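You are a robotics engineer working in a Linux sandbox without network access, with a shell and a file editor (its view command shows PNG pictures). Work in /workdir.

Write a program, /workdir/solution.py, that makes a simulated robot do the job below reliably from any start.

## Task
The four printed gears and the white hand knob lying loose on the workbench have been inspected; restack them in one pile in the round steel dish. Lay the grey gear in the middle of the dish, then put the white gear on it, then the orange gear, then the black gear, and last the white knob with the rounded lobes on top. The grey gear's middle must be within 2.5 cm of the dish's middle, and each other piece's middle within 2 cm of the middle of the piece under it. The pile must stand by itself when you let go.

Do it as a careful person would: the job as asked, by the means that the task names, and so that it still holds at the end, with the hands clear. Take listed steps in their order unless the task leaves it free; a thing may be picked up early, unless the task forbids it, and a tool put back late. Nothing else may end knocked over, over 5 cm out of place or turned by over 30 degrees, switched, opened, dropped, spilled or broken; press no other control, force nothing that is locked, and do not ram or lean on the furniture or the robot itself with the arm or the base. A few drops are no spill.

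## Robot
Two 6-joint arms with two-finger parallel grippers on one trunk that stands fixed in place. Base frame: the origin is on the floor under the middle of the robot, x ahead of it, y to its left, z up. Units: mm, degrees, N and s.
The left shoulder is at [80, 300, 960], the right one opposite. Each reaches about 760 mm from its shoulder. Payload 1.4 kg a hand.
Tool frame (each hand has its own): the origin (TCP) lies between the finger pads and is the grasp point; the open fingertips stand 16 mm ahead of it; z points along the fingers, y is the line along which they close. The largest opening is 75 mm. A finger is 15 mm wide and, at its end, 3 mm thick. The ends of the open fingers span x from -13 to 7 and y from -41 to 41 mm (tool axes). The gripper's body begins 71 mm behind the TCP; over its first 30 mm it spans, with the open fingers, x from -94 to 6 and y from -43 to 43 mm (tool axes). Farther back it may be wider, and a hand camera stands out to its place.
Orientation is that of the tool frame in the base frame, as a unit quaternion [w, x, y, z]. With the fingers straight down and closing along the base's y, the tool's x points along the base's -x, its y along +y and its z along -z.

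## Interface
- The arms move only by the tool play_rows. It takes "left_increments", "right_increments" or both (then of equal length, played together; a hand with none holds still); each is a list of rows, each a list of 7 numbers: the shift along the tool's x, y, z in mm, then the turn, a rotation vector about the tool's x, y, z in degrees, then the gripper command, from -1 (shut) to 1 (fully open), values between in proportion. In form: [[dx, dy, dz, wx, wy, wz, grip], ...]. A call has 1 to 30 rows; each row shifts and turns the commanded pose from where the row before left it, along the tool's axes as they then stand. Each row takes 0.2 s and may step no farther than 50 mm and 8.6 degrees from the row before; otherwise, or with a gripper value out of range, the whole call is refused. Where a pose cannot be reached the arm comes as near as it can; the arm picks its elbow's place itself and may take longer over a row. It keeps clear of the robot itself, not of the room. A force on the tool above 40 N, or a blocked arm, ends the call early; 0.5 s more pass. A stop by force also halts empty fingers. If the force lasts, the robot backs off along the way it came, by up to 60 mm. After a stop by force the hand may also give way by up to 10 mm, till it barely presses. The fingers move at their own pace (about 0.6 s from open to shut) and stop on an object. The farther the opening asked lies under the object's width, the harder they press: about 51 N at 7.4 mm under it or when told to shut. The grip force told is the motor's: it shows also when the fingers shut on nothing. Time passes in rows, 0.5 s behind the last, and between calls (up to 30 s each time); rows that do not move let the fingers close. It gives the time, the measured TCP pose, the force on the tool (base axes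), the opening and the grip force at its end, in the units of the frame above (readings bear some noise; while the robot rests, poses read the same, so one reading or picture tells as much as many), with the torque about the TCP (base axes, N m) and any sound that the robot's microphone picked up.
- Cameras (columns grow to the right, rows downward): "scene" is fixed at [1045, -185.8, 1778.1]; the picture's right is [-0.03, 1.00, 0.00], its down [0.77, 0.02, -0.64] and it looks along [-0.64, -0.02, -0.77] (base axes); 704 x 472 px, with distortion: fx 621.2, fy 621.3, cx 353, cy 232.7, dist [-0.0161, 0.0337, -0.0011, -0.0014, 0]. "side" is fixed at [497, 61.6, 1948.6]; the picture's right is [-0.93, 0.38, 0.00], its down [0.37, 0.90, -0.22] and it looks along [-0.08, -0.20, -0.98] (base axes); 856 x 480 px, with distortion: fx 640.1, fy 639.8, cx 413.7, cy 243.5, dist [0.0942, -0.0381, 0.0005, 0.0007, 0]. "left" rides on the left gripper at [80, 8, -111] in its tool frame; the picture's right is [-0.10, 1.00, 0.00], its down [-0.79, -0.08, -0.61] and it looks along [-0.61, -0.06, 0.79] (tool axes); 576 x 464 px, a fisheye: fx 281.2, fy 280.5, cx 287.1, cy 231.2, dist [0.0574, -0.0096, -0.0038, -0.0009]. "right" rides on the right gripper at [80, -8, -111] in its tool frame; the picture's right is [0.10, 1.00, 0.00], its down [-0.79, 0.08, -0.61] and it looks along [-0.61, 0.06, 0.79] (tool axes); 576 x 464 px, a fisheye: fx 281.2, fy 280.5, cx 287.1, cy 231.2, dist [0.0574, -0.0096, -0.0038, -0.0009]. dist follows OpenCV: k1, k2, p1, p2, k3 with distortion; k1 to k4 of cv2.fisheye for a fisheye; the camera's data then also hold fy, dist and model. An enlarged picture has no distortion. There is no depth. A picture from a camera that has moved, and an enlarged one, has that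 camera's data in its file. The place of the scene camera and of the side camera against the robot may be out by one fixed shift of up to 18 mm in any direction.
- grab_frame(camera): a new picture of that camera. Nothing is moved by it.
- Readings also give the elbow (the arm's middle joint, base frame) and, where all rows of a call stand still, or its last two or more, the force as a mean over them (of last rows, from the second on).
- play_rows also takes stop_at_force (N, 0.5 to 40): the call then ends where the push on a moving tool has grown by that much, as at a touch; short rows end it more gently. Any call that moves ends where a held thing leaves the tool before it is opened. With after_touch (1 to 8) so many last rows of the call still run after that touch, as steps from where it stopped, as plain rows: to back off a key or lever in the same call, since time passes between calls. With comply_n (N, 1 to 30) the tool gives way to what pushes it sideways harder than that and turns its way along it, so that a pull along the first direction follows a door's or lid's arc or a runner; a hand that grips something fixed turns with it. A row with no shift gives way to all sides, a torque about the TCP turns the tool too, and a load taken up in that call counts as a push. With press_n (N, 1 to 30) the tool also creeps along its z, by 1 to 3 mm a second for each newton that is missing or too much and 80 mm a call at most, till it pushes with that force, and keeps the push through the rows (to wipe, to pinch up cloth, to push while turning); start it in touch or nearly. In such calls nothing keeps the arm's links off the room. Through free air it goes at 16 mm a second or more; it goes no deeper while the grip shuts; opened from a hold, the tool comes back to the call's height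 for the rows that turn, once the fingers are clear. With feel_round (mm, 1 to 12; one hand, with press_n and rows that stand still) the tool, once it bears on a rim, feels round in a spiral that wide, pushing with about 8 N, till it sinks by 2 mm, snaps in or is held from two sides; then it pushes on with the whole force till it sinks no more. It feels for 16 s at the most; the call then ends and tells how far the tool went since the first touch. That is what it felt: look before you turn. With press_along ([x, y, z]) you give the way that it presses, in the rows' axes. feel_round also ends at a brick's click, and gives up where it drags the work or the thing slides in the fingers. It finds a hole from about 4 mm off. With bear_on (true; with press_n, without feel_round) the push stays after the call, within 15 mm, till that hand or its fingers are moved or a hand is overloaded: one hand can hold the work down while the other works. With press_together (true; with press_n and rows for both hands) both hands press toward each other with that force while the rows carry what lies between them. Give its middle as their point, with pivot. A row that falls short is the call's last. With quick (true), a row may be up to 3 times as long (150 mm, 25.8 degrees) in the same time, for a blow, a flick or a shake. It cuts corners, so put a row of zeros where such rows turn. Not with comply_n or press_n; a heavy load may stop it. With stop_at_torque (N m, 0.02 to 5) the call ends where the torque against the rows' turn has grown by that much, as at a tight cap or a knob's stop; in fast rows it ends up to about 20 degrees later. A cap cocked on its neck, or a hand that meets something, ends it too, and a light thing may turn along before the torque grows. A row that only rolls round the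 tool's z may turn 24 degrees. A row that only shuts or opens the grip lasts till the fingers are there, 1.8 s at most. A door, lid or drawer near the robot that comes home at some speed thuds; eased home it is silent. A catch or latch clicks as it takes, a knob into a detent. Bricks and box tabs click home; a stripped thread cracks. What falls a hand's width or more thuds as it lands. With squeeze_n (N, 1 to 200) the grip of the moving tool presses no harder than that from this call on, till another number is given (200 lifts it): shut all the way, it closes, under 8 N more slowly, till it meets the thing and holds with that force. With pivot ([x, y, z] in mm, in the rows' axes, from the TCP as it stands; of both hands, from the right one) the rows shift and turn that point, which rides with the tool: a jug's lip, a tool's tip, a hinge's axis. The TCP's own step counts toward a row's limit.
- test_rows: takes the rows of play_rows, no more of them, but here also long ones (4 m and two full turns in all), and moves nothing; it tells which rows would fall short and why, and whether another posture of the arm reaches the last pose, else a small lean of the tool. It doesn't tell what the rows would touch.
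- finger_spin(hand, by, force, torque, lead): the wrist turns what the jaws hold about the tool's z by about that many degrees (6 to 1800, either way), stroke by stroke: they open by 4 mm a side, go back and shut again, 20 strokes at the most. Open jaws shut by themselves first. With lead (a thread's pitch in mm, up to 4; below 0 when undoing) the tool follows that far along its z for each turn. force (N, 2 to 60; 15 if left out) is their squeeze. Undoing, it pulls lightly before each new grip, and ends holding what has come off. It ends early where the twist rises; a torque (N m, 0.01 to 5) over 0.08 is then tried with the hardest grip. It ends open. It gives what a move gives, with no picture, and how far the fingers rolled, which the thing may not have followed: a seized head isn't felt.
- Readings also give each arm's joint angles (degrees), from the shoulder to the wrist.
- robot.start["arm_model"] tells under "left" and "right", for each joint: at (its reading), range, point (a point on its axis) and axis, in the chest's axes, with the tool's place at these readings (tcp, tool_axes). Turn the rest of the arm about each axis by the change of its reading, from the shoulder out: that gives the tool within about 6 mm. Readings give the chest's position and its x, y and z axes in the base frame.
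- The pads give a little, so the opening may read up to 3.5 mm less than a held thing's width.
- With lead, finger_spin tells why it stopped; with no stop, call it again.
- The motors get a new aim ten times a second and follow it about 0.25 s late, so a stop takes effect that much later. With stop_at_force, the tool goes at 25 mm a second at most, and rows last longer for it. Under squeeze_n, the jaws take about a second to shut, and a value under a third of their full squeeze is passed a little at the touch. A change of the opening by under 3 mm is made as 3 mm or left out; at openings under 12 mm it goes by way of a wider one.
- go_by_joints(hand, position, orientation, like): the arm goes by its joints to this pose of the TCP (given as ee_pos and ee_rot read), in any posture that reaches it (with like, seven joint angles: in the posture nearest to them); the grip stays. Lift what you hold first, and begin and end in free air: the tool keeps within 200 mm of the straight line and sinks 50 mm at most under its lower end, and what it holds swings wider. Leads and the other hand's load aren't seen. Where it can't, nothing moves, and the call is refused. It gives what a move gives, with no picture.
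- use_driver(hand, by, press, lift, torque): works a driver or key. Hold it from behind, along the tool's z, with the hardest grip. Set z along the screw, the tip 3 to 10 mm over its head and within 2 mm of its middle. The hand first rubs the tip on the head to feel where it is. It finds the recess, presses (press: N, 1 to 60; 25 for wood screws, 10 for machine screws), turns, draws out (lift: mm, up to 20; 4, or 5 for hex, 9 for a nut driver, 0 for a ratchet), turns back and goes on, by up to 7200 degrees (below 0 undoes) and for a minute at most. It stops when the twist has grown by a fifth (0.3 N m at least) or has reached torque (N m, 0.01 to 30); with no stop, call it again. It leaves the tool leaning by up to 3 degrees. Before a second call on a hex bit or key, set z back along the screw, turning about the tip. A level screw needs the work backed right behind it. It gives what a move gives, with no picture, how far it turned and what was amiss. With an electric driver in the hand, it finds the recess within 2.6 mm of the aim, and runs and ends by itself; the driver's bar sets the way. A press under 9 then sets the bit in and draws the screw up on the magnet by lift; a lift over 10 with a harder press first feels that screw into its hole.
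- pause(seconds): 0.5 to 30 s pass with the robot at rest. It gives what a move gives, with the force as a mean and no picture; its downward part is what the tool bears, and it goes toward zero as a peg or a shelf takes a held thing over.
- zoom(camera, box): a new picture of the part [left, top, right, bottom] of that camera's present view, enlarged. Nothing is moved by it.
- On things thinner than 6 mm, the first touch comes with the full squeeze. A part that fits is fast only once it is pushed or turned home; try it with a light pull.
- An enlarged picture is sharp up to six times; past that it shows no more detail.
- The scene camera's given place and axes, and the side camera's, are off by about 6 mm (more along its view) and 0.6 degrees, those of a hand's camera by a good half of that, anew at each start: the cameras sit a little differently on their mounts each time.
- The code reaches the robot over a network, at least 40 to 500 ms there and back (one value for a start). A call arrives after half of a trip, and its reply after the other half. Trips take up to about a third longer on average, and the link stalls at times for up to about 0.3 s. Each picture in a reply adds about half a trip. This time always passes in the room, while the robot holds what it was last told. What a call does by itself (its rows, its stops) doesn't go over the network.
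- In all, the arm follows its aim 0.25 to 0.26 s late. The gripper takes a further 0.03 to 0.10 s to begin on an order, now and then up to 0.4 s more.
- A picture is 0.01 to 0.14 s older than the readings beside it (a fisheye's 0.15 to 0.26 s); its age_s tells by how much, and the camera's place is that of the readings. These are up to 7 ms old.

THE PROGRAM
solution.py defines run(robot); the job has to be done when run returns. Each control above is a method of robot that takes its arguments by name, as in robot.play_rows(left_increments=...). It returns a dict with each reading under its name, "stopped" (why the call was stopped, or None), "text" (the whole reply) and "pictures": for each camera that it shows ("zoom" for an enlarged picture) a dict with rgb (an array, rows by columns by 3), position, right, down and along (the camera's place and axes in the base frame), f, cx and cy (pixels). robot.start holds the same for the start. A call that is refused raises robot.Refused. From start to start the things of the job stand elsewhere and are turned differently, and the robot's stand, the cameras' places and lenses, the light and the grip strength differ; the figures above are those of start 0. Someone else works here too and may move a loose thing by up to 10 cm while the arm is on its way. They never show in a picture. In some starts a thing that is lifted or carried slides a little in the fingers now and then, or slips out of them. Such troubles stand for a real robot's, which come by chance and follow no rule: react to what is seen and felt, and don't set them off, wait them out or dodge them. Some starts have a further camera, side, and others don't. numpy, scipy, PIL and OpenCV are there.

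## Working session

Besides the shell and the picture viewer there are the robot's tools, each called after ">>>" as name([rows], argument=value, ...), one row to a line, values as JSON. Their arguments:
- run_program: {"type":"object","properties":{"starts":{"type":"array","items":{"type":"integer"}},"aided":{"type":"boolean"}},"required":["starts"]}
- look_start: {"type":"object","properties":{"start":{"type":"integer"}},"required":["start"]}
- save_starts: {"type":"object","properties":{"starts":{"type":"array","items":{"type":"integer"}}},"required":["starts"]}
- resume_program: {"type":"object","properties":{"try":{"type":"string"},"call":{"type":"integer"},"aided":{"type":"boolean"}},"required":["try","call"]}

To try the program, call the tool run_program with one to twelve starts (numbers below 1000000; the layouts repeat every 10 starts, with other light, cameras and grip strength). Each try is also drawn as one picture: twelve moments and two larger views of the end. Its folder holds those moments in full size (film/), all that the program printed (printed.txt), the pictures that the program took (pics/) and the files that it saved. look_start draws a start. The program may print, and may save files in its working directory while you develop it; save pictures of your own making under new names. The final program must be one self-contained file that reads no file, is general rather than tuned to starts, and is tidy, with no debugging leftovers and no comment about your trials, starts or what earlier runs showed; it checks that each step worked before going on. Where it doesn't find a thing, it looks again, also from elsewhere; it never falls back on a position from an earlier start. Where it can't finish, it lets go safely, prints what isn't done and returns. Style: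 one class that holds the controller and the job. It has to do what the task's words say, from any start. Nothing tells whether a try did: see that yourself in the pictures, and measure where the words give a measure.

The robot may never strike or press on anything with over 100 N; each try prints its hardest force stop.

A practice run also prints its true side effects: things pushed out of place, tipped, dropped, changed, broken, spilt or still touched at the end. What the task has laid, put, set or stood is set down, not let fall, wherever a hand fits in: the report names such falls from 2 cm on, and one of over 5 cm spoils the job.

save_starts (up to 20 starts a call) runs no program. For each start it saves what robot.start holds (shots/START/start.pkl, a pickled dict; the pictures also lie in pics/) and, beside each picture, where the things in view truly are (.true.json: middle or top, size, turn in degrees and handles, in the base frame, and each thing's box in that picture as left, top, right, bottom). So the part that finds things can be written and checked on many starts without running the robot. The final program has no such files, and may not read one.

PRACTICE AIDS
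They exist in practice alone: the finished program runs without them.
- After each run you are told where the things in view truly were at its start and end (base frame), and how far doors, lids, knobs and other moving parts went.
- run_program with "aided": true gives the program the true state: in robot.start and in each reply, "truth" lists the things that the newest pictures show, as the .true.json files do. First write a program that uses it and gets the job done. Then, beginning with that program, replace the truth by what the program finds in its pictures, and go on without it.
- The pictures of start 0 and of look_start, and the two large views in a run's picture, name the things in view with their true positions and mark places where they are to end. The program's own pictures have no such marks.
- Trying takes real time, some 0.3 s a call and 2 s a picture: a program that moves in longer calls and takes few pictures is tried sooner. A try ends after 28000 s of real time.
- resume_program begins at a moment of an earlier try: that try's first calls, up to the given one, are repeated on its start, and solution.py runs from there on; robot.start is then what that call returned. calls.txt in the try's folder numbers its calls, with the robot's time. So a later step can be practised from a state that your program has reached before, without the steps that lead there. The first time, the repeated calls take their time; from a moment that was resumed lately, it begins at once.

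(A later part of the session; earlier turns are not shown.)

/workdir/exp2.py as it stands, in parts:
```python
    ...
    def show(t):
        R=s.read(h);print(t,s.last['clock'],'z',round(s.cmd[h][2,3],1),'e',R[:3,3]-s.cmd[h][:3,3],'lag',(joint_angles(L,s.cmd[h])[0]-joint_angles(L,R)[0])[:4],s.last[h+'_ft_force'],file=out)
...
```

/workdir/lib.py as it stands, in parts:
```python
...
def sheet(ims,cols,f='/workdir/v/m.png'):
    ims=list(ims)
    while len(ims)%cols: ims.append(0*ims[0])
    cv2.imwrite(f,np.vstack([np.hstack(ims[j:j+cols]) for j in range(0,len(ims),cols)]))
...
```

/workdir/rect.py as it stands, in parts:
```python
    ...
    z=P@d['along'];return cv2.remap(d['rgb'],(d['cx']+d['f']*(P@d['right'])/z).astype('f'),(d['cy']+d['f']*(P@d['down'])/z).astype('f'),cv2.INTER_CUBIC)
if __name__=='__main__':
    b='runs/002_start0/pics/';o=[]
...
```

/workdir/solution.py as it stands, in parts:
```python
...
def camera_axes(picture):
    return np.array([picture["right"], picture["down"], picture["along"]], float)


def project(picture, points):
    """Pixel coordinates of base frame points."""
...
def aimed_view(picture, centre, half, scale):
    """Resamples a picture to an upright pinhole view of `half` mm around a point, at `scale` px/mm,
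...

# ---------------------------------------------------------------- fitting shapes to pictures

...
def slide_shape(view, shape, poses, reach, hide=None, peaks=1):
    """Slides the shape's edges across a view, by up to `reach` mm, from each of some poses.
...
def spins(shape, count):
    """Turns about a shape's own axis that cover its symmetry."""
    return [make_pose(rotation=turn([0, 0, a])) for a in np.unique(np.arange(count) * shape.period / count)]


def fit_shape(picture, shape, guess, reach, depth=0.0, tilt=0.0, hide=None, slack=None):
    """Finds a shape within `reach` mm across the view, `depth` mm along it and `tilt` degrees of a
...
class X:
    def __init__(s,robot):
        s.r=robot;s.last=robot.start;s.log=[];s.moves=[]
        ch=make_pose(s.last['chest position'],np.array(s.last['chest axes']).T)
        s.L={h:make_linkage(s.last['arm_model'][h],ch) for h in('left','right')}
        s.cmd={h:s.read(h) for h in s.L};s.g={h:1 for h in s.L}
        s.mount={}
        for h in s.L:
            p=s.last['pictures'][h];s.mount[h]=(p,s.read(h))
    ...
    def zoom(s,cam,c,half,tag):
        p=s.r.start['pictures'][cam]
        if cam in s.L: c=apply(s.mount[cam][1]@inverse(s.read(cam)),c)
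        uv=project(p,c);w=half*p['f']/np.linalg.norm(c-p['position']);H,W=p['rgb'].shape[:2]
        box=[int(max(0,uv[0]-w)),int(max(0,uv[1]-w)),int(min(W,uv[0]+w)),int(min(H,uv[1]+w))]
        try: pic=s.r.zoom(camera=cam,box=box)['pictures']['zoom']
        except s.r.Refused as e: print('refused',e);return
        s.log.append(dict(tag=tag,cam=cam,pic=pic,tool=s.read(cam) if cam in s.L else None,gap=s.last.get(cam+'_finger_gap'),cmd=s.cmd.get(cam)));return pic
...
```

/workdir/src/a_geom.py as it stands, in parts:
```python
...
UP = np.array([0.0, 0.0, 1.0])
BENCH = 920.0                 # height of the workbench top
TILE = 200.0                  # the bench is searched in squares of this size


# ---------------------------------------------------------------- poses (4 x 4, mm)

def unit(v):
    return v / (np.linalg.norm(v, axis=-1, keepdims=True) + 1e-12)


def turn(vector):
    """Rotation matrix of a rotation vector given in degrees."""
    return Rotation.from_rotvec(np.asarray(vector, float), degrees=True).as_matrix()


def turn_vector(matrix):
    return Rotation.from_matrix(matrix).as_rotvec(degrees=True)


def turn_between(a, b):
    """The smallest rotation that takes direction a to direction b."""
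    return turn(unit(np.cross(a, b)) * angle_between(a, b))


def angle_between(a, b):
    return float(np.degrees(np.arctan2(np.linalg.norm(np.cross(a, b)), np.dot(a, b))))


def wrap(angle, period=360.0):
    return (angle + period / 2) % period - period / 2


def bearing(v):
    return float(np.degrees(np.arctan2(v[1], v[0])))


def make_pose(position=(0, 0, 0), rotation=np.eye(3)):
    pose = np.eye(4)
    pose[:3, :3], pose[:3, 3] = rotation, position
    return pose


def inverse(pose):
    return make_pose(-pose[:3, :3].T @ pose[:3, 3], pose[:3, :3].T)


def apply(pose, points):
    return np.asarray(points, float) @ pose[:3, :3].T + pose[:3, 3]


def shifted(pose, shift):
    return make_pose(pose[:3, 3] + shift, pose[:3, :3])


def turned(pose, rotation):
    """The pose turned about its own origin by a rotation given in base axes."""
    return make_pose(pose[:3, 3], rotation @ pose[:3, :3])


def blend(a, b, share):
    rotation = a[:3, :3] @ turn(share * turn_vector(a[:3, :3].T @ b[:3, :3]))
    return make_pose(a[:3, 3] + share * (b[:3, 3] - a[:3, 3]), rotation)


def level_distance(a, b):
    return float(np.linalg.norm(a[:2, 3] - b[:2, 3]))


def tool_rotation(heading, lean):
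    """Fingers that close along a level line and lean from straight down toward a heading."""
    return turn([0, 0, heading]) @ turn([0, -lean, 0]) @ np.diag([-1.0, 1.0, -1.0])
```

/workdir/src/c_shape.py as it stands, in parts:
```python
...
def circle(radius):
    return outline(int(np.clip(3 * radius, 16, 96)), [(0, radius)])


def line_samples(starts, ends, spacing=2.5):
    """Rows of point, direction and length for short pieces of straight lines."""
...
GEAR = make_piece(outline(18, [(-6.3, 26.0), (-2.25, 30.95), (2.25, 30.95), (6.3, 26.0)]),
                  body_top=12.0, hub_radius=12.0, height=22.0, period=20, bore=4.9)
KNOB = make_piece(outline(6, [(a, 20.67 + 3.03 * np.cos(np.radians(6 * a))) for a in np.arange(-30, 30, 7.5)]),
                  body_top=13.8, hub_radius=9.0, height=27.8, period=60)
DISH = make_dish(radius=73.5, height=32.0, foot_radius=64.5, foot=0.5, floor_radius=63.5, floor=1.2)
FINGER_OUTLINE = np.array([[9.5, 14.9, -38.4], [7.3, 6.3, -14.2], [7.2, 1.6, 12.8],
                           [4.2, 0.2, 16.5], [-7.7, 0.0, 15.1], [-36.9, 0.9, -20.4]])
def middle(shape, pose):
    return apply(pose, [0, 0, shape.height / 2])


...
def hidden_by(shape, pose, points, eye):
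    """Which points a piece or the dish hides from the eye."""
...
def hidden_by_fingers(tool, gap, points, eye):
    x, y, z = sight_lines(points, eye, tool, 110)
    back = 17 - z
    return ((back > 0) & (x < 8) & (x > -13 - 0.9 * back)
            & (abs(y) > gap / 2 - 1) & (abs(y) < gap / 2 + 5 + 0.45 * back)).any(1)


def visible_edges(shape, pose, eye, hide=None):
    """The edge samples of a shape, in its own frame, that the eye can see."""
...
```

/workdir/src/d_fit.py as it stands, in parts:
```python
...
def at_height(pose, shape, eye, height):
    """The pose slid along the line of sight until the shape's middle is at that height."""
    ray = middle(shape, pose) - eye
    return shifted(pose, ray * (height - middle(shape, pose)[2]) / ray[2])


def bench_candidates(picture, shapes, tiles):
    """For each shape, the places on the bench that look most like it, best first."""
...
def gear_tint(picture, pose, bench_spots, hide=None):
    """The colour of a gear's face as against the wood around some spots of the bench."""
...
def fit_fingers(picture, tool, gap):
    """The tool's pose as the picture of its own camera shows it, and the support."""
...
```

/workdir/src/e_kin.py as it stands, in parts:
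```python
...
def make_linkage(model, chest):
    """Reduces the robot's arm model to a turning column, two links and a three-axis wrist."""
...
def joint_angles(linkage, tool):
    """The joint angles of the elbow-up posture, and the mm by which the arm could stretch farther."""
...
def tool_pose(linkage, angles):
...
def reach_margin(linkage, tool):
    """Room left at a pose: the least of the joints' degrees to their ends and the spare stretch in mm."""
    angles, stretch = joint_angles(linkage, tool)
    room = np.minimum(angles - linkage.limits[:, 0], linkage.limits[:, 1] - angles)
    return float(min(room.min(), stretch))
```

```bash
cd /workdir && python3 - <<'E'
p='src/a_geom.py';s=open(p).read()
s=s.replace('''TILE = 200.0                  # the bench is searched in squares of this size
''','''TILE = 200.0                  # the bench is searched in squares of this size
TILES = np.array([(x, y, BENCH) for x in np.arange(300, 701, TILE) for y in np.arange(-700, 701, TILE)])
ORDER = ["grey gear", "white gear", "orange gear", "black gear", "knob"]
TINTS = {"grey gear": (-0.17, -0.23), "white gear": (0.18, -0.14),      # see gear_tint
         "orange gear": (-0.35, 0.21), "black gear": (-0.80, -0.20)}
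FULL_GAP = 75.0
''')
open(p,'w').write(s)
p='src/c_shape.py';s=open(p).read()
s=s.replace('''FINGER_OUTLINE = np''','''SHAPES = {**dict.fromkeys(TINTS, GEAR), "knob": KNOB, "dish": DISH}
DISH_CLEAR = 42.0             # height to keep clear of over the dish's foot
FINGER_OUTLINE = np''')
open(p,'w').write(s)
E
cat >> src/e_kin.py <<'E'
def within_reach(linkage, tool):
    """The pose itself, or one near it that keeps a little room to the ends of the arm's travel."""
    for _ in range(4):
        angles, stretch = joint_angles(linkage, tool)
        inward = unit((linkage.column - tool[:3, 3]) * [1, 1, 0])
        tool = shifted(tool, max(0.0, 2.0 - stretch) * inward)
    return tool_pose(linkage, np.clip(angles, linkage.limits[:, 0] + 2, linkage.limits[:, 1] - 2))


def pose_error(tool, goal):
    return np.r_[goal[:3, 3] - tool[:3, 3], turn_vector(goal[:3, :3] @ tool[:3, :3].T)]


def fine_step(linkage, angles, error, pitch_weight):
    """Joint steps for a small move that spare the shoulder, which sticks and slips the most. The turn
    about the fingers' closing line is what gives way for it."""
    tool = tool_pose(linkage, angles)
    jacobian = np.array([pose_error(tool, tool_pose(linkage, angles + 0.1 * joint)) for joint in np.eye(6)]).T / 0.1
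    weights = np.eye(6)
    weights[3:, 3:] -= (1 - pitch_weight) * np.outer(jacobian[3:, 2], jacobian[3:, 2])
    free = [0, 2, 3, 4, 5]
    weighted = weights @ jacobian[:, free]
    step = np.zeros(6)
    step[free] = np.linalg.solve(weighted.T @ weighted + 1e-3 * np.eye(5), weighted.T @ weights @ error)
    return step


E
cat > src/f_plan.py <<'E'
# ---------------------------------------------------------------- room for the hand

def hand_points(side, gap):
    """Points on the outside of the hand, in the tool frame: fingers, body, camera strut and camera."""
    y = gap / 2
    lines = [[(7.5, y + 2, 15), (10, y + 15, -38), (6, 45, -71), (6, 50, -101), (6, 0, -101), (6, 0, -71)],
             [(-8, y + 2, 15), (-94, 45, -71)], [(-5, 0, -101), (-5, 0, -200)]]
    lines = [np.array(line, float) * [1, mirror, 1] for line in lines for mirror in (1, -1)]
    lines.append(np.array([(0, 0, -128), (88, 8 * side, -120)], float))
    camera = make_pose((86, 8.6 * side, -119), turn([0, 0, 6 * side]) @ turn([0, -38, 0]))
    housing = apply(camera, list(itertools.product((-13, 13), (-13, 0, 13), (-10, 10))))
    return np.vstack([line_samples(line[:-1], line[1:], 9)[:, :3] for line in lines]
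                     + [line[:1] for line in lines] + [housing])


def obstacle(shape, pose):
    """An upright tube that contains a thing: x, y, inner and outer radius, height of the top."""
    if shape is DISH:
        return [*pose[:2, 3], shape.wall - 2, shape.radius + 3, pose[2, 3] + DISH_CLEAR]
    return [*middle(shape, pose)[:2], -np.inf, shape.radius, apply(pose, shape.edges[:, :3])[:, 2].max()]


def obstacle_gaps(points, obstacles):
    """How far each point lies beside, and above, each obstacle."""
    distance = np.linalg.norm(points[:, None, :2] - obstacles[:, :2], axis=2)
    return np.maximum(distance - obstacles[:, 3], obstacles[:, 2] - distance), points[:, 2:] - obstacles[:, 4]


def clearance(points, obstacles):
    return float(np.maximum(*obstacle_gaps(points, obstacles)).min(initial=100.0))


def lift_to_clear(points, obstacles, margin):
    beside, above = obstacle_gaps(points, obstacles)
    return float((margin - above)[beside < margin].max(initial=0.0))


def hub_grip(shape, heading, lean):
    """The tool's pose for gripping the hub of a piece that stands at the origin, fingertips on its face."""
    rotation, slope = tool_rotation(heading, lean), np.tan(np.radians(lean))
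    ahead = min(2 * (1 / slope - slope), 7 * np.cos(np.radians(lean)))
    corner = shape.body_top * UP - turn([0, 0, heading]) @ [ahead, 0, 0]
    return make_pose(corner - rotation @ [6.5, 0, 15.5], rotation)


def arm_balls(linkage, tool):
    """Centres of balls, about 50 mm in radius, that fill an arm."""
    swing, shoulder, elbow = ((joint_angles(linkage, tool)[0] - linkage.zero) * linkage.signs)[:3]
    pitches = np.radians([shoulder, shoulder + elbow])
    links = linkage.lengths[:2, None] * np.c_[np.sin(pitches), [0, 0], np.cos(pitches)]
    joints = np.vstack([linkage.column, linkage.column + np.cumsum(links, 0) @ turn([0, 0, swing]).T,
                        apply(tool, [linkage.wrist, [-35, 0, -55]])])
    return np.vstack([line_samples(joints[:-1], joints[1:], 25)[:, :3], joints])


def sight_gaps(balls, points, eye):
    """For each point, how near its line of sight comes to the centre of any ball."""
    return np.linalg.norm(np.cross(unit(points - eye)[:, None], balls - eye), axis=2).min(1)


E
cat > src/n_ctl.py <<'E'
# ---------------------------------------------------------------- the robot and the job

class GearStacker:
    """Keeps a map of the things in the scene camera's frame, and locates each hand in that map by what
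    its own camera sees. A step that fails raises RuntimeError, and the job goes on from a fresh survey."""

    def __init__(self, robot):
        self.robot, self.reading = robot, robot.start
        self.cameras = {name: np.zeros(3) for name in ("scene", "side") if name in robot.start["pictures"]}
        self.arms = [self.make_arm("left", 1), self.make_arm("right", -1)]
        self.poses = {}
        self.pile = []

    def make_arm(self, name, side):
        start = self.robot.start
        chest = make_pose(start["chest position"], np.array(start["chest axes"]).T)
        arm = SimpleNamespace(name=name, side=side, linkage=make_linkage(start["arm_model"][name], chest),
                              shift=np.zeros(3), twist=np.eye(4), sense=np.zeros(6), opening=FULL_GAP,
                              load=None, in_hand=None, mount_support=0.0, parked=False)
        arm.command = self.read_pose(arm)
        picture = start["pictures"][name]
        arm.mount = inverse(arm.command) @ make_pose(picture["position"], camera_axes(picture).T)
        return arm

    # ---- readings

    def read_pose(self, arm):
        w, x, y, z = self.reading[f"{arm.name}_ee_rot"]
        return make_pose(self.reading[f"{arm.name}_ee_pos"], Rotation.from_quat([x, y, z, w]).as_matrix())

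    def tool(self, arm):
        """The tool's pose in the map."""
        return shifted(self.read_pose(arm) @ arm.twist, arm.shift)

    @staticmethod
    def as_read(arm, tool):
        """The pose that the arm reads when its tool is at a pose of the map."""
        return shifted(tool, -arm.shift) @ inverse(arm.twist)

    def gap(self, arm):
        return self.reading[f"{arm.name}_finger_gap"]

    def obstacles(self, *leave_out):
        tubes = [obstacle(SHAPES[name], pose) for name, pose in self.poses.items() if name not in leave_out]
        return np.array(tubes).reshape(-1, 5)

    @staticmethod
    def bulk(arm):
        """Points on the hand and on what it holds, in the tool frame."""
        if not arm.load:
            return hand_points(arm.side, arm.opening)
        shape = SHAPES[arm.load]
        return np.vstack([hand_points(arm.side, 2 * shape.hub_radius), apply(arm.in_hand, shape.edges[::6, :3])])

    # ---- moving

    def play(self, arm, commands, rest=0):
        """Leads the commanded pose through some poses that lie no more than a row apart."""
        commands = list(commands)
        commands += [commands[-1] if commands else arm.command] * rest
        grip = 2 * arm.opening / FULL_GAP - 1
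        arm.parked = False
        for first in range(0, len(commands), 30):
            chain = [arm.command] + commands[first:first + 30]
            steps = [inverse(a) @ b for a, b in zip(chain, chain[1:])]
            rows = [np.r_[step[:3, 3], turn_vector(step[:3, :3]), grip].tolist() for step in steps]
            self.reading = self.robot.play_rows(**{f"{arm.name}_increments": rows})
            if self.reading["stopped"]:
                arm.command = self.read_pose(arm)
                raise RuntimeError(f"the {arm.name} arm stopped: {self.reading['stopped']}")
            arm.command = chain[-1]
            for change in np.diff([joint_angles(arm.linkage, pose)[0] for pose in chain], axis=0):
                arm.sense = np.clip(arm.sense + change / 0.25, -1, 1)

    def set_opening(self, arm, opening):
        arm.opening = opening
        self.play(arm, [], rest=1)

    def move(self, arm, *waypoints):
        """Goes straight from one pose of the map to the next, easing in and out."""
        chain = [arm.command] + [self.as_read(arm, pose) for pose in waypoints]
        errors = np.array([pose_error(a, b) for a, b in zip(chain, chain[1:])])
        rows = np.maximum(np.linalg.norm(errors[:, :3], axis=1) / 18, np.linalg.norm(errors[:, 3:], axis=1) / 4)
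        marks = np.r_[0, np.cumsum(rows + 1e-6)]
        count = int(marks[-1]) + 2
        places = np.interp(marks[-1] * np.sin(np.pi / 2 * np.arange(1, count + 1) / count) ** 2, marks, range(len(chain)))
        legs = np.minimum(places.astype(int), len(rows) - 1)
        self.play(arm, [within_reach(arm.linkage, blend(chain[leg], chain[leg + 1], place - leg))
                        for leg, place in zip(legs, places)], rest=1)

    def travel(self, arm, goal, margin=25.0):
        """Goes to a pose, or as low over it as is safe, rising over whatever is in the way."""
        start, bulk, obstacles = self.tool(arm), self.bulk(arm), self.obstacles()
        error = pose_error(start, goal)
        length = np.linalg.norm(error[:2]) + 2.5 * np.linalg.norm(error[3:])
        shares = np.linspace(0, 1, int(length / 12) + 2)
        path = [blend(start, goal, share) for share in shares]
        heights = []
        for pose in path:
            points = apply(pose, bulk)
            floor = BENCH + (DISH_CLEAR if length > 60 else 0) + 15
            heights.append(pose[2, 3] + max(lift_to_clear(points, obstacles, margin), floor - points[:, 2].min()))
        heights = (np.array(heights) - 1.5 * length * abs(shares[:, None] - shares)).max(1)
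        self.move(arm, *[shifted(pose, (height - pose[2, 3]) * UP) for pose, height in zip(path, heights)])

    def nudge(self, arm, error, pitch_weight=0.1):
        """Changes the tool's pose by a little (mm and degrees, base axes) without the shoulder joint."""
        angles = joint_angles(arm.linkage, arm.command)[0]
        angles[1] = joint_angles(arm.linkage, self.read_pose(arm))[0][1] if arm.sense[1] else angles[1]
        count = int(max(np.linalg.norm(error[:3]) / 4, np.linalg.norm(error[3:]) / 2)) + 1
        whole = fine_step(arm.linkage, angles, error, pitch_weight)
        moving = abs(whole) > [0.06, np.inf, 0.1, 0.12, 0.15, 0.5]
        angles = angles + moving * (np.sign(whole) - arm.sense) * [0.1, 0, 0.05, 0.15, 0.1, 0]
        commands = []
        for _ in range(count):
            angles = angles + moving * fine_step(arm.linkage, angles, error / count, pitch_weight)
            commands.append(within_reach(arm.linkage, tool_pose(arm.linkage, angles)))
        self.play(arm, commands)
        arm.sense[1] = 0

    def align(self, arm, goal, tolerance=1.2):
        """Nudges the tool until it stands at a pose in free air."""
        for _ in range(8):
            tool = self.tool(arm)
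            error = pose_error(tool, goal)
            roll = error[3:] @ np.cross(tool[:3, 1], UP)
            if np.linalg.norm(error[:2]) < tolerance and abs(error[2]) < 3 and abs(roll) < 1:
                return
            self.nudge(arm, error)

    def lower(self, arm, goal, give):
        """Nudges the tool down to a pose, or until it has been held back by `give` mm. Tells which."""
        held_back = 0.0
        for _ in range(16):
            tool = self.tool(arm)
            error = pose_error(tool, goal)
            if error[2] > -0.7:
                return False
            error[2] = max(error[2] - 0.3, min(-4.0, 0.5 * error[2]))
            error[3:] = 0
            self.nudge(arm, error)
            held_back = max(0.0, held_back + self.tool(arm)[2, 3] - tool[2, 3] - 0.8 * error[2])
            if held_back > give:
                break
        return True

    def park(self, arm, choice=0):
        """Draws an arm back to where it hides the least from the scene camera."""
        eye = np.asarray(self.robot.start["pictures"]["scene"]["position"], float)
        watched = np.array([pose[:3, 3] for pose in self.poses.values()] or TILES[abs(TILES[:, 1]) < TILE])
        options = []
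        for heading in arm.side * np.array([35.0, 55.0, 75.0]):
            pose = make_pose(arm.linkage.column + turn([0, 0, heading]) @ [270, 0, 70], tool_rotation(heading, 15))
            options.append((-min(sight_gaps(arm_balls(arm.linkage, pose), watched, eye).min(), 110), pose))
        self.travel(arm, sorted(options, key=lambda option: option[0])[choice % len(options)][1], margin=35)
        arm.parked = True

    # ---- pictures

    def placed(self, camera, picture):
        """A picture with its camera's place and axes as they stand in the map."""
        if camera in self.cameras:
            return dict(picture, position=picture["position"] + self.cameras[camera])
        arm = next(arm for arm in self.arms if arm.name == camera)
        right, down, along, position = (self.tool(arm) @ arm.mount)[:3].T
        return dict(picture, position=position, right=right, down=down, along=along)

    def overview(self, camera):
        return self.placed(camera, self.robot.grab_frame(camera=camera)["pictures"][camera])

    def close_up(self, camera, centres, radius):
        """An enlarged picture of what lies within a radius of some points."""
        lens = self.placed(camera, self.robot.start["pictures"][camera])
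        ball = radius * unit(np.array(list(itertools.product((-1, 0, 1), repeat=3)), float))
        pixels = project(lens, (np.reshape(centres, (-1, 1, 3)) + ball).reshape(-1, 3))
        size = np.array(lens["rgb"].shape[1::-1])
        low = np.clip(pixels.min(0), 0, size - 40)
        high = np.clip(pixels.max(0), low + 40, size)
        reply = self.robot.zoom(camera=camera, box=np.r_[low, high].astype(int).tolist())
        return self.placed(camera, reply["pictures"]["zoom"])

    def screens(self, name, arm=None):
        """A test for which points of a thing are hidden from an arm's camera, or else from a fixed one."""
        bodies = [(SHAPES[other], pose) for other, pose in self.poses.items() if other != name]
        if arm and arm.load not in (None, name):
            bodies.append((SHAPES[arm.load], self.tool(arm) @ arm.in_hand))
        balls = np.vstack([arm_balls(each.linkage, self.read_pose(each)) + each.shift for each in self.arms])
        tool = self.tool(arm) if arm else None

        def hide(points, eye):
            if not len(points):
                return np.zeros(0, bool)
            hidden = hidden_by_fingers(tool, self.gap(arm), points, eye) if arm else sight_gaps(balls, points, eye) < 35
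            for shape, pose in bodies:
                if sight_gaps(middle(shape, pose)[None], points, eye).min() < shape.radius + 8:
                    hidden |= hidden_by(shape, pose, points, eye)
            return hidden
        return hide

    # ---- finding things with the fixed cameras

    def find_on_bench(self, camera, name, guess, reach):
        """Looks closely for a thing that stands on the bench near a guess. Returns its pose or None."""
        shape = SHAPES[name]
        picture = self.close_up(camera, middle(shape, guess), shape.radius + reach + 30)
        pose, support = fit_shape(picture, shape, guess, reach, hide=self.screens(name), slack=[30, 30, 5, 1, 1, 30])
        self.note("bench", name, picture, pose, support)
        if support < 0.36:
            return None
        pose = turned(pose, turn_between(pose[:3, 2], UP))
        return at_height(pose, shape, picture["position"], BENCH + shape.height / 2)

    def is_taken(self, pose):
        return any(level_distance(pose, other) < 35 for other in self.poses.values())

    def search(self, camera):
        """Adds to the map those missing things that a camera shows on the bench."""
        picture = self.overview(camera)
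        dishes, knobs, gears = bench_candidates(picture, [DISH, KNOB, GEAR], TILES)
        for names, candidates in ((["dish"], dishes[:3]), (["knob"], knobs[:4]), (list(TINTS), gears[:10])):
            names = [name for name in names if name not in self.poses]
            found = []
            for _, guess in candidates:
                if len(found) < len(names) and (names == ["dish"] or not self.is_taken(guess)):
                    pose = self.find_on_bench(camera, names[0], guess, 12)
                    if pose is not None and all(level_distance(pose, other) > 35 for other in found):
                        found.append(pose)
            misfit = np.zeros((len(found), len(names)))
            if found and names[0] in TINTS:
                spots = [pose[:3, 3] for pose in found]
                tints = np.array([gear_tint(picture, pose, spots, self.screens(None)) for pose in found])
                misfit = (((tints[:, None] - [TINTS[name] for name in names]) / [0.12, 0.07]) ** 2).sum(2)
            for i, j in zip(*linear_sum_assignment(misfit)):
                self.poses[names[j]] = found[i]

    def check_pile(self):
        """Takes the pieces off the record that are no longer seen on the pile."""
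        while self.pile:
            name = self.pile[-1]
            shape, known = SHAPES[name], self.poses[name]
            for camera in self.cameras:
                picture = self.close_up(camera, middle(shape, known), 70)
                pose, support = fit_shape(picture, shape, known, 12, hide=self.screens(name), slack=[30, 30, 5, 1, 1, 30])
                self.note("pile", name, picture, pose, support)
                if support > 0.3:
                    return
            del self.poses[self.pile.pop()]

    def survey(self):
        """Draws the arms back and makes a fresh map."""
        for choice in range(3):
            for arm in self.arms:
                if choice or not arm.parked:
                    self.park(arm, choice)
            if not choice:
                self.check_pile()
                self.poses = {name: self.poses[name] for name in self.pile}
            for camera in self.cameras:
                self.search(camera)
                if len(self.poses) == len(SHAPES):
                    return
        raise RuntimeError("not found: " + ", ".join(name for name in SHAPES if name not in self.poses))

    def watch(self):
        """Follows loose things that someone has moved. Tells whether there were any."""
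        picture, moved = self.overview("scene"), False
        for name in [name for name in self.poses if name not in self.pile]:
            shape, known = SHAPES[name], self.poses[name]
            view = aimed_view(picture, middle(shape, known), shape.radius + 130, 0.75)
            places = slide_shape(view, shape, [known @ spin for spin in spins(shape, 4)], 120, peaks=4)
            places = [(score, at_height(pose, shape, picture["position"], middle(shape, known)[2])) for score, pose in places]
            score, guess = next((score, pose) for score, pose in places + [(0.0, known)] if all(
                level_distance(pose, self.poses[other]) > 35 for other in self.poses if other != name and other not in self.pile))
            if level_distance(guess, known) > 12 and score > (0.08 if shape is GEAR else 0.18):
                pose = self.find_on_bench("scene", name, guess, 12)
                if pose is not None and level_distance(pose, known) > 12:
                    print(f"The {name} has been moved.")
                    self.poses[name], moved = pose, True
        return moved

    # ---- looking with the hands' cameras

    def calibrate(self, arm, picture):
        """Corrects where the camera sits on the hand by the outline of the fingers."""
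        tool = self.tool(arm)
        seen, support = fit_fingers(picture, tool, self.gap(arm))
        self.note("fingers", None, picture, inverse(tool) @ seen, support)
        if support > max(0.55, arm.mount_support):
            arm.mount, arm.mount_support = inverse(seen) @ tool @ arm.mount, support
        return self.placed(arm.name, picture)

    def hand_picture(self, arm, name=None):
        centres, radius = [self.tool(arm)[:3, 3]], 55
        if name:
            shape = SHAPES[name]
            centres += list(apply(self.poses[name], np.c_[circle(max(1, shape.radius - 35)), np.zeros(len(circle(max(1, shape.radius - 35))))]) + 12 * UP)
        return self.close_up(arm.name, centres, radius)

    def locate(self, arm, picture, name, reach):
        """Corrects where the hand is in the map by how its camera sees a thing of the map."""
        shape, known, tool = SHAPES[name], self.poses[name], self.tool(arm)
        slack = [30, 30, 30, 0.3, 0.3, 30] if shape is DISH else None
        seen, support = fit_shape(picture, shape, known, reach, depth=reach, tilt=4 * (reach > 20 and shape is not DISH),
                                  hide=self.screens(name, arm), slack=slack)
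        self.note("locate", name, picture, seen, support)
        if support < 0.28 or angle_between(seen[:3, 2], known[:3, 2]) > 10:
            raise RuntimeError(f"the {name} is not where it was")
        rotation = turn_between(seen[:3, 2], known[:3, 2])
        tool = make_pose(known[:3, 3] + rotation @ (tool[:3, 3] - seen[:3, 3]), rotation @ tool[:3, :3])
        read = self.read_pose(arm)
        arm.shift, arm.twist = tool[:3, 3] - read[:3, 3], make_pose(rotation=read[:3, :3].T @ tool[:3, :3])
        self.poses[name] = make_pose(known[:3, 3], rotation @ seen[:3, :3])
        return self.placed(arm.name, picture)

    def inspect_load(self, arm, picture):
        """Measures how the held piece sits in the fingers."""
        tool = self.tool(arm)
        seen, support = fit_shape(picture, SHAPES[arm.load], tool @ arm.in_hand, 6, tilt=8,
                                  hide=self.screens(arm.load, arm), slack=[10, 10, 10, 10, 10, 30])
        self.note("load", arm.load, picture, seen, support)
        if support < 0.28:
            raise RuntimeError(f"the {arm.load} is not seen in the fingers")
        arm.in_hand = inverse(tool) @ seen

    # ---- planning

    def comfort(self, arm, tool, bulk, obstacles):
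        """How well a pose suits: 1 with room to spare, under 0 where it is out of reach or blocked."""
        points = apply(tool, bulk)
        reach = reach_margin(arm.linkage, self.as_read(arm, shifted(tool, 22 * UP)))
        over_bench = points[bulk[:, 2] < -40, 2].min() - BENCH
        return min((reach - 2) / 16, (clearance(points, obstacles) - 4) / 20, (over_bench - 4) / 16, 1.0)

    def best_heading(self, arm, spot, tool_at, bulk, obstacles):
        """The best (comfort, tool pose) of those that `tool_at(heading)` gives around the way to a spot."""
        options = []
        for offset in (0, -12, 12, -24, 24, -36, 36, -50, 50, -65, 65):
            tool = tool_at(bearing(spot - arm.linkage.column) + offset)
            options.append((self.comfort(arm, tool, bulk, obstacles) * (1 - abs(offset) / 250), tool))
            if options[-1][0] >= 1 - abs(offset) / 250:
                break
        return max(options, key=lambda option: option[0])

    def plan_grip(self, name, spot, arms):
        """The best (comfort, arm, tool pose) for taking a piece and setting it down at a spot."""
        shape, pose, obstacles = SHAPES[name], self.poses[name], self.obstacles(name)
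        frames = make_pose(pose[:3, 3], turn_between(UP, pose[:3, 2])), make_pose(spot)
        options = []
        for arm in arms:
            bulk = hand_points(arm.side, 2 * shape.hub_radius + 20)
            for lean in (10, 16, 22, 28, 34, 39, 43, 47, 50, 53, 55, 57):
                (taking, tool), (setting, _) = (self.best_heading(
                    arm, frame[:3, 3], lambda heading: frame @ hub_grip(shape, heading, lean), bulk,
                    obstacles if frame is frames[0] else self.obstacles(name, *self.pile)) for frame in frames)
                options.append((min(taking, setting) * (1 - abs(lean - 24) / 80), arm, tool))
        return max(options, key=lambda option: option[0])

    def plan_release(self, arm, spot):
        """The best (comfort, tool pose) that stands the held piece level at a spot."""
        level = inverse(arm.in_hand)
        own = bearing(np.cross(level[:3, 1], UP))
        return self.best_heading(arm, spot, lambda heading: make_pose(spot, turn([0, 0, heading - own])) @ level,
                                 hand_points(arm.side, 40), self.obstacles(*self.pile))

    def pile_top(self):
        """The thing that the next piece goes on, and the spot where its foot goes."""
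        name = self.pile[-1] if self.pile else "dish"
        return name, apply(self.poses[name], (SHAPES[name].height if self.pile else DISH.floor) * UP)

    # ---- the job

    def approach(self, name):
        """Brings a hand over a piece and finds it from there. Returns the arm and the pose to grip at."""
        shape = SHAPES[name]
        for _ in range(4):
            comfort, arm, grip = self.plan_grip(name, self.pile_top()[1], self.arms)
            self.note("plan", name, None, grip, comfort)
            if comfort < -0.5:
                raise RuntimeError(f"the {name} is out of reach")
            for other in self.arms:
                if other is not arm and not other.parked:
                    self.park(other)
            arm.opening = FULL_GAP
            self.travel(arm, shifted(grip, 55 * UP), margin=30)
            if not self.watch():
                break
        picture = self.calibrate(arm, self.close_up(arm.name, [self.tool(arm)[:3, 3], middle(shape, self.poses[name])], 70))
        self.locate(arm, picture, name, 36)
        comfort, _, grip = self.plan_grip(name, self.pile_top()[1], [arm])
        self.note("plan", name, None, grip, comfort)
        if comfort < 0:
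            raise RuntimeError(f"there is no room to grip the {name}")
        return arm, grip

    def pick(self, name):
        shape = SHAPES[name]
        arm, grip = self.approach(name)
        hub = shape.height - shape.body_top
        arm.opening = 2 * shape.hub_radius + 18
        self.move(arm, shifted(grip, (self.tool(arm)[2, 3] - grip[2, 3]) * UP), shifted(grip, (hub + 14) * UP))
        for _ in range(3):
            self.locate(arm, self.hand_picture(arm, name), name, 10)
            tool = self.tool(arm)
            grip = make_pose(self.poses[name][:3, 3]) @ hub_grip(
                shape, bearing(np.cross(tool[:3, 1], UP)), angle_between(tool[:3, 2], -UP))
            self.align(arm, shifted(grip, (hub + 5) * UP))
            self.lower(arm, shifted(grip, -0.5 * UP), give=3)
            self.locate(arm, self.hand_picture(arm, name), name, 5)
            error = turn([0, 0, -bearing(grip[:3, 2])]) @ pose_error(self.tool(arm), grip)[:3]
            self.note("grip", name, None, make_pose(error), 0)
            if np.all(abs(error) < [3.0, 5.0, 2.5]):
                break
            self.nudge(arm, np.r_[0, 0, hub + 8, 0, 0, 0])
        self.set_opening(arm, 0.0)
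        if abs(self.gap(arm) - 2 * shape.hub_radius + 1.5) > 4:
            raise RuntimeError(f"the fingers missed the {name}")
        arm.load, arm.in_hand = name, inverse(self.tool(arm)) @ self.poses.pop(name)
        self.nudge(arm, np.r_[0, 0, 15.0, 0, 0, 0])
        self.inspect_load(arm, self.hand_picture(arm))
        return arm

    def setting_pose(self, arm, spot):
        """The tool's pose, headed as it is, that stands the held piece level at a spot."""
        tool = self.tool(arm)
        held = tool @ arm.in_hand
        return make_pose(spot, turn_between(held[:3, 2], UP) @ held[:3, :3]) @ inverse(arm.in_hand)

    def put(self, arm):
        name = arm.load
        shape = SHAPES[name]
        for _ in range(4):
            base, spot = self.pile_top()
            comfort, goal = self.plan_release(arm, spot)
            self.note("plan", name, None, goal, comfort)
            if comfort < -0.2:
                raise RuntimeError(f"there is no way to set the {name} down on the {base}")
            self.travel(arm, shifted(goal, 32 * UP))
            if self.pile or not self.watch():
                break
        self.inspect_load(arm, self.locate(arm, self.hand_picture(arm, base), base, 24))
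        goal = self.plan_release(arm, spot)[1]
        self.move(arm, shifted(goal, (self.tool(arm)[2, 3] - goal[2, 3]) * UP), shifted(goal, 20 * UP))
        for _ in range(3):
            self.inspect_load(arm, self.locate(arm, self.hand_picture(arm, base), base, 8))
            error = spot - (self.tool(arm) @ arm.in_hand)[:3, 3]
            if np.linalg.norm(error[:2]) < 1.8 and error[2] > -16:
                break
            goal = self.setting_pose(arm, spot + 10 * UP)
            self.align(arm, make_pose(self.tool(arm)[:3, 3] + error + 10 * UP, goal[:3, :3]))
        error = spot - (self.tool(arm) @ arm.in_hand)[:3, 3]
        touched = self.lower(arm, shifted(self.tool(arm), error - (1 if self.pile else 8) * UP), give=3 if self.pile else 5)
        self.note("down", name, None, make_pose((self.tool(arm) @ arm.in_hand)[:3, 3] - spot), touched)
        self.poses[name] = make_pose(spot, (self.setting_pose(arm, spot) @ arm.in_hand)[:3, :3])
        self.set_opening(arm, 2 * shape.hub_radius + 14)
        arm.load = None
        self.nudge(arm, np.r_[0, 0, shape.height - shape.body_top + 14, 0, 0, 0])
        picture = self.locate(arm, self.hand_picture(arm, base), name, 8)
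        seen, support = fit_shape(picture, SHAPES[base], self.poses[base], 8, hide=self.screens(base, arm), slack=[30, 30, 1, 0.3, 0.3, 30])
        self.note("under", base, picture, seen, support)
        if support > 0.28:
            self.poses[name] = shifted(self.poses[name], (self.poses[base][:3, 3] - seen[:3, 3]) * [1, 1, 0])
        self.pile.append(name)

    def note(self, *args):
        pass

    def run(self):
        for arm in self.arms:
            tool = self.tool(arm)
            self.move(arm, shifted(tool, max(0.0, BENCH + 95 - tool[2, 3]) * UP))
        for _ in range(1):
            try:
                self.survey()
                while len(self.pile) < len(ORDER):
                    self.put(self.pick(ORDER[len(self.pile)]))
                self.survey()
            except (RuntimeError, self.robot.Refused) as setback:
                print(f"Setback: {setback}.")
                self.note("setback", None, None, None, 0)


def run(robot):
    GearStacker(robot).run()
E
cat > src/z_dbg.py <<'E'


import pickle,time,traceback
np.set_printoptions(precision=1,suppress=True,linewidth=200)
class Dbg(GearStacker):
    def __init__(s,robot):
        s.f=open('log.txt','w');s.notes=[];s.truth=robot.start.get('truth');s.n=0
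        for m in('play_rows','zoom','grab_frame','go_by_joints','pause'):
            def w(f):
                def g(**k):
                    s.n+=1;r=f(**k)
                    if r.get('truth') and k.get('camera')=='scene' and 'box' not in k: s.truth=r['truth'];s.log('TRUTH',[(*map(int,t['centre']),t['tilt']) for t in s.truth if t['name'][:5] in('print','scrap')])
                    if r.get('stopped'): s.log('STOPPED',r['stopped'],r['text'][:300])
                    return r
                return g
            setattr(s,'_'+m,w(getattr(robot,m)))
        super().__init__(SimpleNamespace(start=robot.start,Refused=robot.Refused,play_rows=s._play_rows,zoom=s._zoom,grab_frame=s._grab_frame,go_by_joints=s._go_by_joints,pause=s._pause))
    def log(s,*a): print(s.n,round(s.reading['clock']),*a,file=s.f,flush=True)
    def note(s,tag,name,pic,pose,support):
        if tag=='setback':
            s.log('SETBACK',traceback.format_exc().splitlines()[-1]);s.overview('scene');return
        arm=[a for a in s.arms if pic is not None and np.linalg.norm(pic['position']-s.tool(a)[:3,3])<200]
        ex=''
        if tag=='plan': ex=f'lean {angle_between(pose[:3,2],-UP):.0f} head {bearing(pose[:3,2]):.0f}'
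        elif tag=='load': ex=f'inhand {apply(inverse(s.tool(arm[0])),apply(pose,[0,0,17]))} tilt {turn_vector(turn_between(UP,pose[:3,2]))[:2]} gap {s.gap(arm[0])}'
        elif pic is not None and name in s.poses: ex=f'd {pose[:3,3]-s.poses[name][:3,3]} tilt {turn_vector(turn_between(UP,pose[:3,2]))[:2]}'
        s.log(tag,name,pose[:3,3],round(float(support),2),ex,f'#{len(s.notes)}' if pic is not None and name else '')
        if pic is not None and name:
            e=visible_edges(SHAPES[name],pose,np.asarray(pic['position'],float),s.screens(name,arm[0] if arm else None))
            s.notes.append(dict(tag=tag,name=name,pic=dict(pic,rgb=cv2.imencode('.png',pic['rgb'])[1]),pose=pose,support=support,edges=e,poses=dict(s.poses),n=s.n,
                arm=arm and dict(tool=s.tool(arm[0]),gap=s.gap(arm[0]),load=arm[0].load,in_hand=arm[0].in_hand)))
    def nudge(s,arm,error,*a,**k):
        t=s.tool(arm);super().nudge(arm,error,*a,**k);s.log('   nudge',error,'got',pose_error(t,s.tool(arm)),'F',s.reading[arm.name+'_ft_force'])
    def move(s,arm,*w):
        super().move(arm,*w);s.log('  move',arm.name,w[-1][:3,3],'err',-pose_error(s.tool(arm),w[-1]))
def run(robot):
    d=Dbg(robot)
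    try: d.run()
    except Exception: print(traceback.format_exc()[-600:])
    pickle.dump(d.notes,open('notes.pkl','wb'));print('pile',len(d.pile),'calls',d.n)
E
cat > build.sh <<'E'
#!/bin/sh
# dev build (with logging subclass); "./build.sh final" strips the notes
cd /workdir
if [ "$1" = final ]; then cat src/[a-n]_*.py | python3 -c "
import sys,re
s=sys.stdin.read()
s=s.replace('    def note(self, *args):\n        pass\n\n','')
s=re.sub(r'^ *self\.note\(.*\n','',s,flags=re.M)
sys.stdout.write(s)" > solution.py
else cat src/[a-z]_*.py > solution.py; fi
python3 -c "import ast;ast.parse(open('solution.py').read())"; python3 -m pyflakes solution.py 2>/dev/null; wc -l solution.py
E
chmod +x build.sh; ./build.sh
cat > show.py <<'E'
from lib import *
# show.py rundir idx...  -> v/m.png
def notes(d):
    N=pickle.load(open(glob.glob(f'/workdir/runs/{d}/**/notes.pkl',recursive=True)[0],'rb'))
    for e in N: e['pic']['rgb']=cv2.imdecode(e['pic']['rgb'],1)
    return N
def dn(e,i,W=330):
    S=SHAPES[e['name']];half=S.radius*1.7
    v=aimed_view(e['pic'],middle(S,e['pose']),half,W/2/half);im=np.ascontiguousarray((255*(v['rgb'][:,:,::-1]/255)**.7).astype(np.uint8))
    for p in project(v,apply(e['pose'],e['edges'][:,:3])): cv2.circle(im,(int(p[0]*16),int(p[1]*16)),8,(0,0,255),-1,cv2.LINE_AA,4)
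    cv2.putText(im,f"{i} {e['tag']} {e['name']} {e['support']:.2f}",(3,14),0,.45,(0,255,255),1);return cv2.resize(im,(W,W))
if __name__=='__main__':
    N=notes(sys.argv[1]);I=[]
    for a in sys.argv[2:]:
        I+=list(range(len(N))[slice(*[int(x) if x else None for x in a.split(':')])]) if ':' in a else [int(a)]
    sheet([dn(N[i],i) for i in I],min(4,len(I)))
E
cat > t14.py <<'E'
from lib import *
exec(open('src/n_ctl.py').read())
NM=['grey gear','dish','white gear','orange gear','black gear','knob']
for st in range(10):
    S=pickle.load(open(f'shots/{st}/start.pkl','rb'));g=GearStacker(SimpleNamespace(start=S))
    tr=[t for t in json.load(open(f'shots/{st}/pics/000_side.true.json'))['things'] if t['name'][:5] in('print','scrap')]
    g.poses={n:make_pose([*t['centre'][:2],920]) for n,t in zip(NM,tr)};out='';t0=time.time()
    for n in ORDER:
        spot=g.pile_top()[1];c,a,T=g.plan_grip(n,spot,g.arms)
        out+=f" | {a.name[0]} {c:.2f} l{angle_between(T[:3,2],-UP):.0f} h{wrap(bearing(T[:3,2])-bearing(T[:3,3]-a.linkage.column)):.0f}"
        g.poses[n]=make_pose(spot);g.pile.append(n)
    print(st,out,round(time.time()-t0,1))
E
python3 t14.py
```

```text
1118 solution.py
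0  | r 0.68 l22 h0 | r 0.95 l28 h0 | l 0.81 l39 h0 | r 0.71 l47 h0 | l 0.71 l47 h0 0.5
1  | r 0.44 l34 h0 | l 0.57 l43 h-24 | l 0.95 l28 h0 | r 0.21 l55 h0 | l 0.71 l47 h0 0.5
2  | r 0.68 l22 h0 | r 0.91 l28 h0 | r 0.97 l22 h0 | r 0.76 l43 h0 | r 0.85 l34 h0 0.4
3  | l 0.68 l22 h0 | l 0.16 l55 h36 | l 0.88 l34 h0 | l 0.45 l53 h0 | l 0.73 l39 h-24 0.5
4  | r 0.68 l22 h0 | r 0.87 l34 h0 | l 0.81 l39 h0 | r 0.81 l39 h0 | r 0.69 l43 h24 0.4
5  | r 0.68 l22 h0 | r 0.97 l22 h0 | r 0.72 l43 h0 | r 0.71 l47 h0 | r 0.88 l34 h0 0.5
6  | r 0.68 l22 h12 | r 0.97 l22 h0 | r 0.97 l22 h0 | r 0.76 l43 h0 | r 0.76 l43 h0 0.5
7  | r 0.68 l22 h24 | r 0.83 l34 h12 | r 0.77 l28 h0 | r 0.45 l53 h0 | r 0.30 l53 h-12 0.3
8  | r 0.68 l22 h0 | r 0.52 l47 h12 | r 0.77 l39 h-12 | r 0.76 l43 h0 | r 0.49 l53 h-12 0.4
9  | r 0.68 l22 h0 | r 0.87 l34 h0 | r 0.93 l22 h12 | r 0.76 l43 h0 | l 0.71 l47 h0 0.3
```

>>> run_program(starts=[2,4], aided=true)

```text
start 2: the program ran to its end; ended at 204 s after 176 calls; force stops 0; side effects: none; picture: runs/007_start2/film.png
truly, at the start (base frame, mm): printed gear middle [475.0, -361.0, 931.0], turned -71.0 degrees; scrap dish middle [391.0, -234.0, 941.0], turned -123.0 degrees; printed gear middle [585.0, -205.0, 931.0], turned 94.0 degrees; printed gear middle [453.0, -21.0, 931.0], turned 11.0 degrees; printed gear middle [651.0, -403.0, 931.0], turned -33.0 degrees; printed knob middle [553.0, -79.0, 934.0], turned -6.0 degrees; top bench drawer middle [595.0, -296.0, 743.0], slid to 0.0 (shut 0.0, open 380.0); middle bench drawer middle [595.0, -296.0, 603.0], slid to 0.0 (shut 0.0, open 380.0)
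truly, at the end (base frame, mm): printed gear middle [397.0, -239.0, 945.0], turned -51.0 degrees; scrap dish middle [391.0, -234.0, 941.0], turned -123.0 degrees; printed gear middle [398.0, -243.0, 967.0], turned 94.0 degrees; printed gear middle [399.0, -244.0, 989.0], turned -13.0 degrees; printed gear middle [399.0, -242.0, 1011.0], turned -14.0 degrees; printed knob middle [399.0, -240.0, 1036.0], turned -20.0 degrees; pliers middle [494.0, -286.0, 712.0], turned -40.0 degrees
truly, parts that move: top bench drawer slides from 0 (shut) to 380 (open) mm: 0 at the start, 0 to 0 on the way, 0 at the end; middle bench drawer slides from 0 (shut) to 380 (open) mm: 0 at the start, 0 to 0 on the way, 0 at the end; cleaner pump slides from 0 (shut) to 13 (open) mm: -0 at the start, -0 to -0 on the way, -0 at the end
pile 5 calls 176

start 4: the program ran to its end; ended at 255 s after 164 calls; force stops 0; side effects: none; picture: runs/007_start4/film.png
truly, at the start (base frame, mm): printed gear middle [487.0, -319.0, 931.0], turned 99.0 degrees; scrap dish middle [389.0, -151.0, 941.0], turned 124.0 degrees; printed gear middle [605.0, -278.0, 931.0], turned 102.0 degrees; printed gear middle [530.0, -21.0, 931.0], turned -62.0 degrees; printed gear middle [631.0, -419.0, 931.0], turned -46.0 degrees; printed knob middle [609.0, -91.0, 934.0], turned -31.0 degrees; top bench drawer middle [595.0, -296.0, 743.0], slid to 0.0 (shut 0.0, open 380.0); middle bench drawer middle [595.0, -296.0, 603.0], slid to 0.0 (shut 0.0, open 380.0)
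truly, at the end (base frame, mm): printed gear middle [390.0, -152.0, 945.0], turned 129.0 degrees; scrap dish middle [389.0, -151.0, 941.0], turned 124.0 degrees; printed gear middle [392.0, -152.0, 967.0], turned 127.0 degrees; printed gear middle [392.0, -151.0, 989.0], turned -70.0 degrees; printed gear middle [393.0, -151.0, 1011.0], turned -8.0 degrees; printed knob middle [392.0, -150.0, 1036.0], turned -50.0 degrees; pliers middle [494.0, -286.0, 712.0], turned -40.0 degrees
truly, parts that move: top bench drawer slides from 0 (shut) to 380 (open) mm: 0 at the start, 0 to 0 on the way, 0 at the end; middle bench drawer slides from 0 (shut) to 380 (open) mm: 0 at the start, 0 to 0 on the way, 0 at the end; cleaner pump slides from 0 (shut) to 13 (open) mm: -0 at the start, -0 to -0 on the way, -0 at the end
pile 5 calls 164
```

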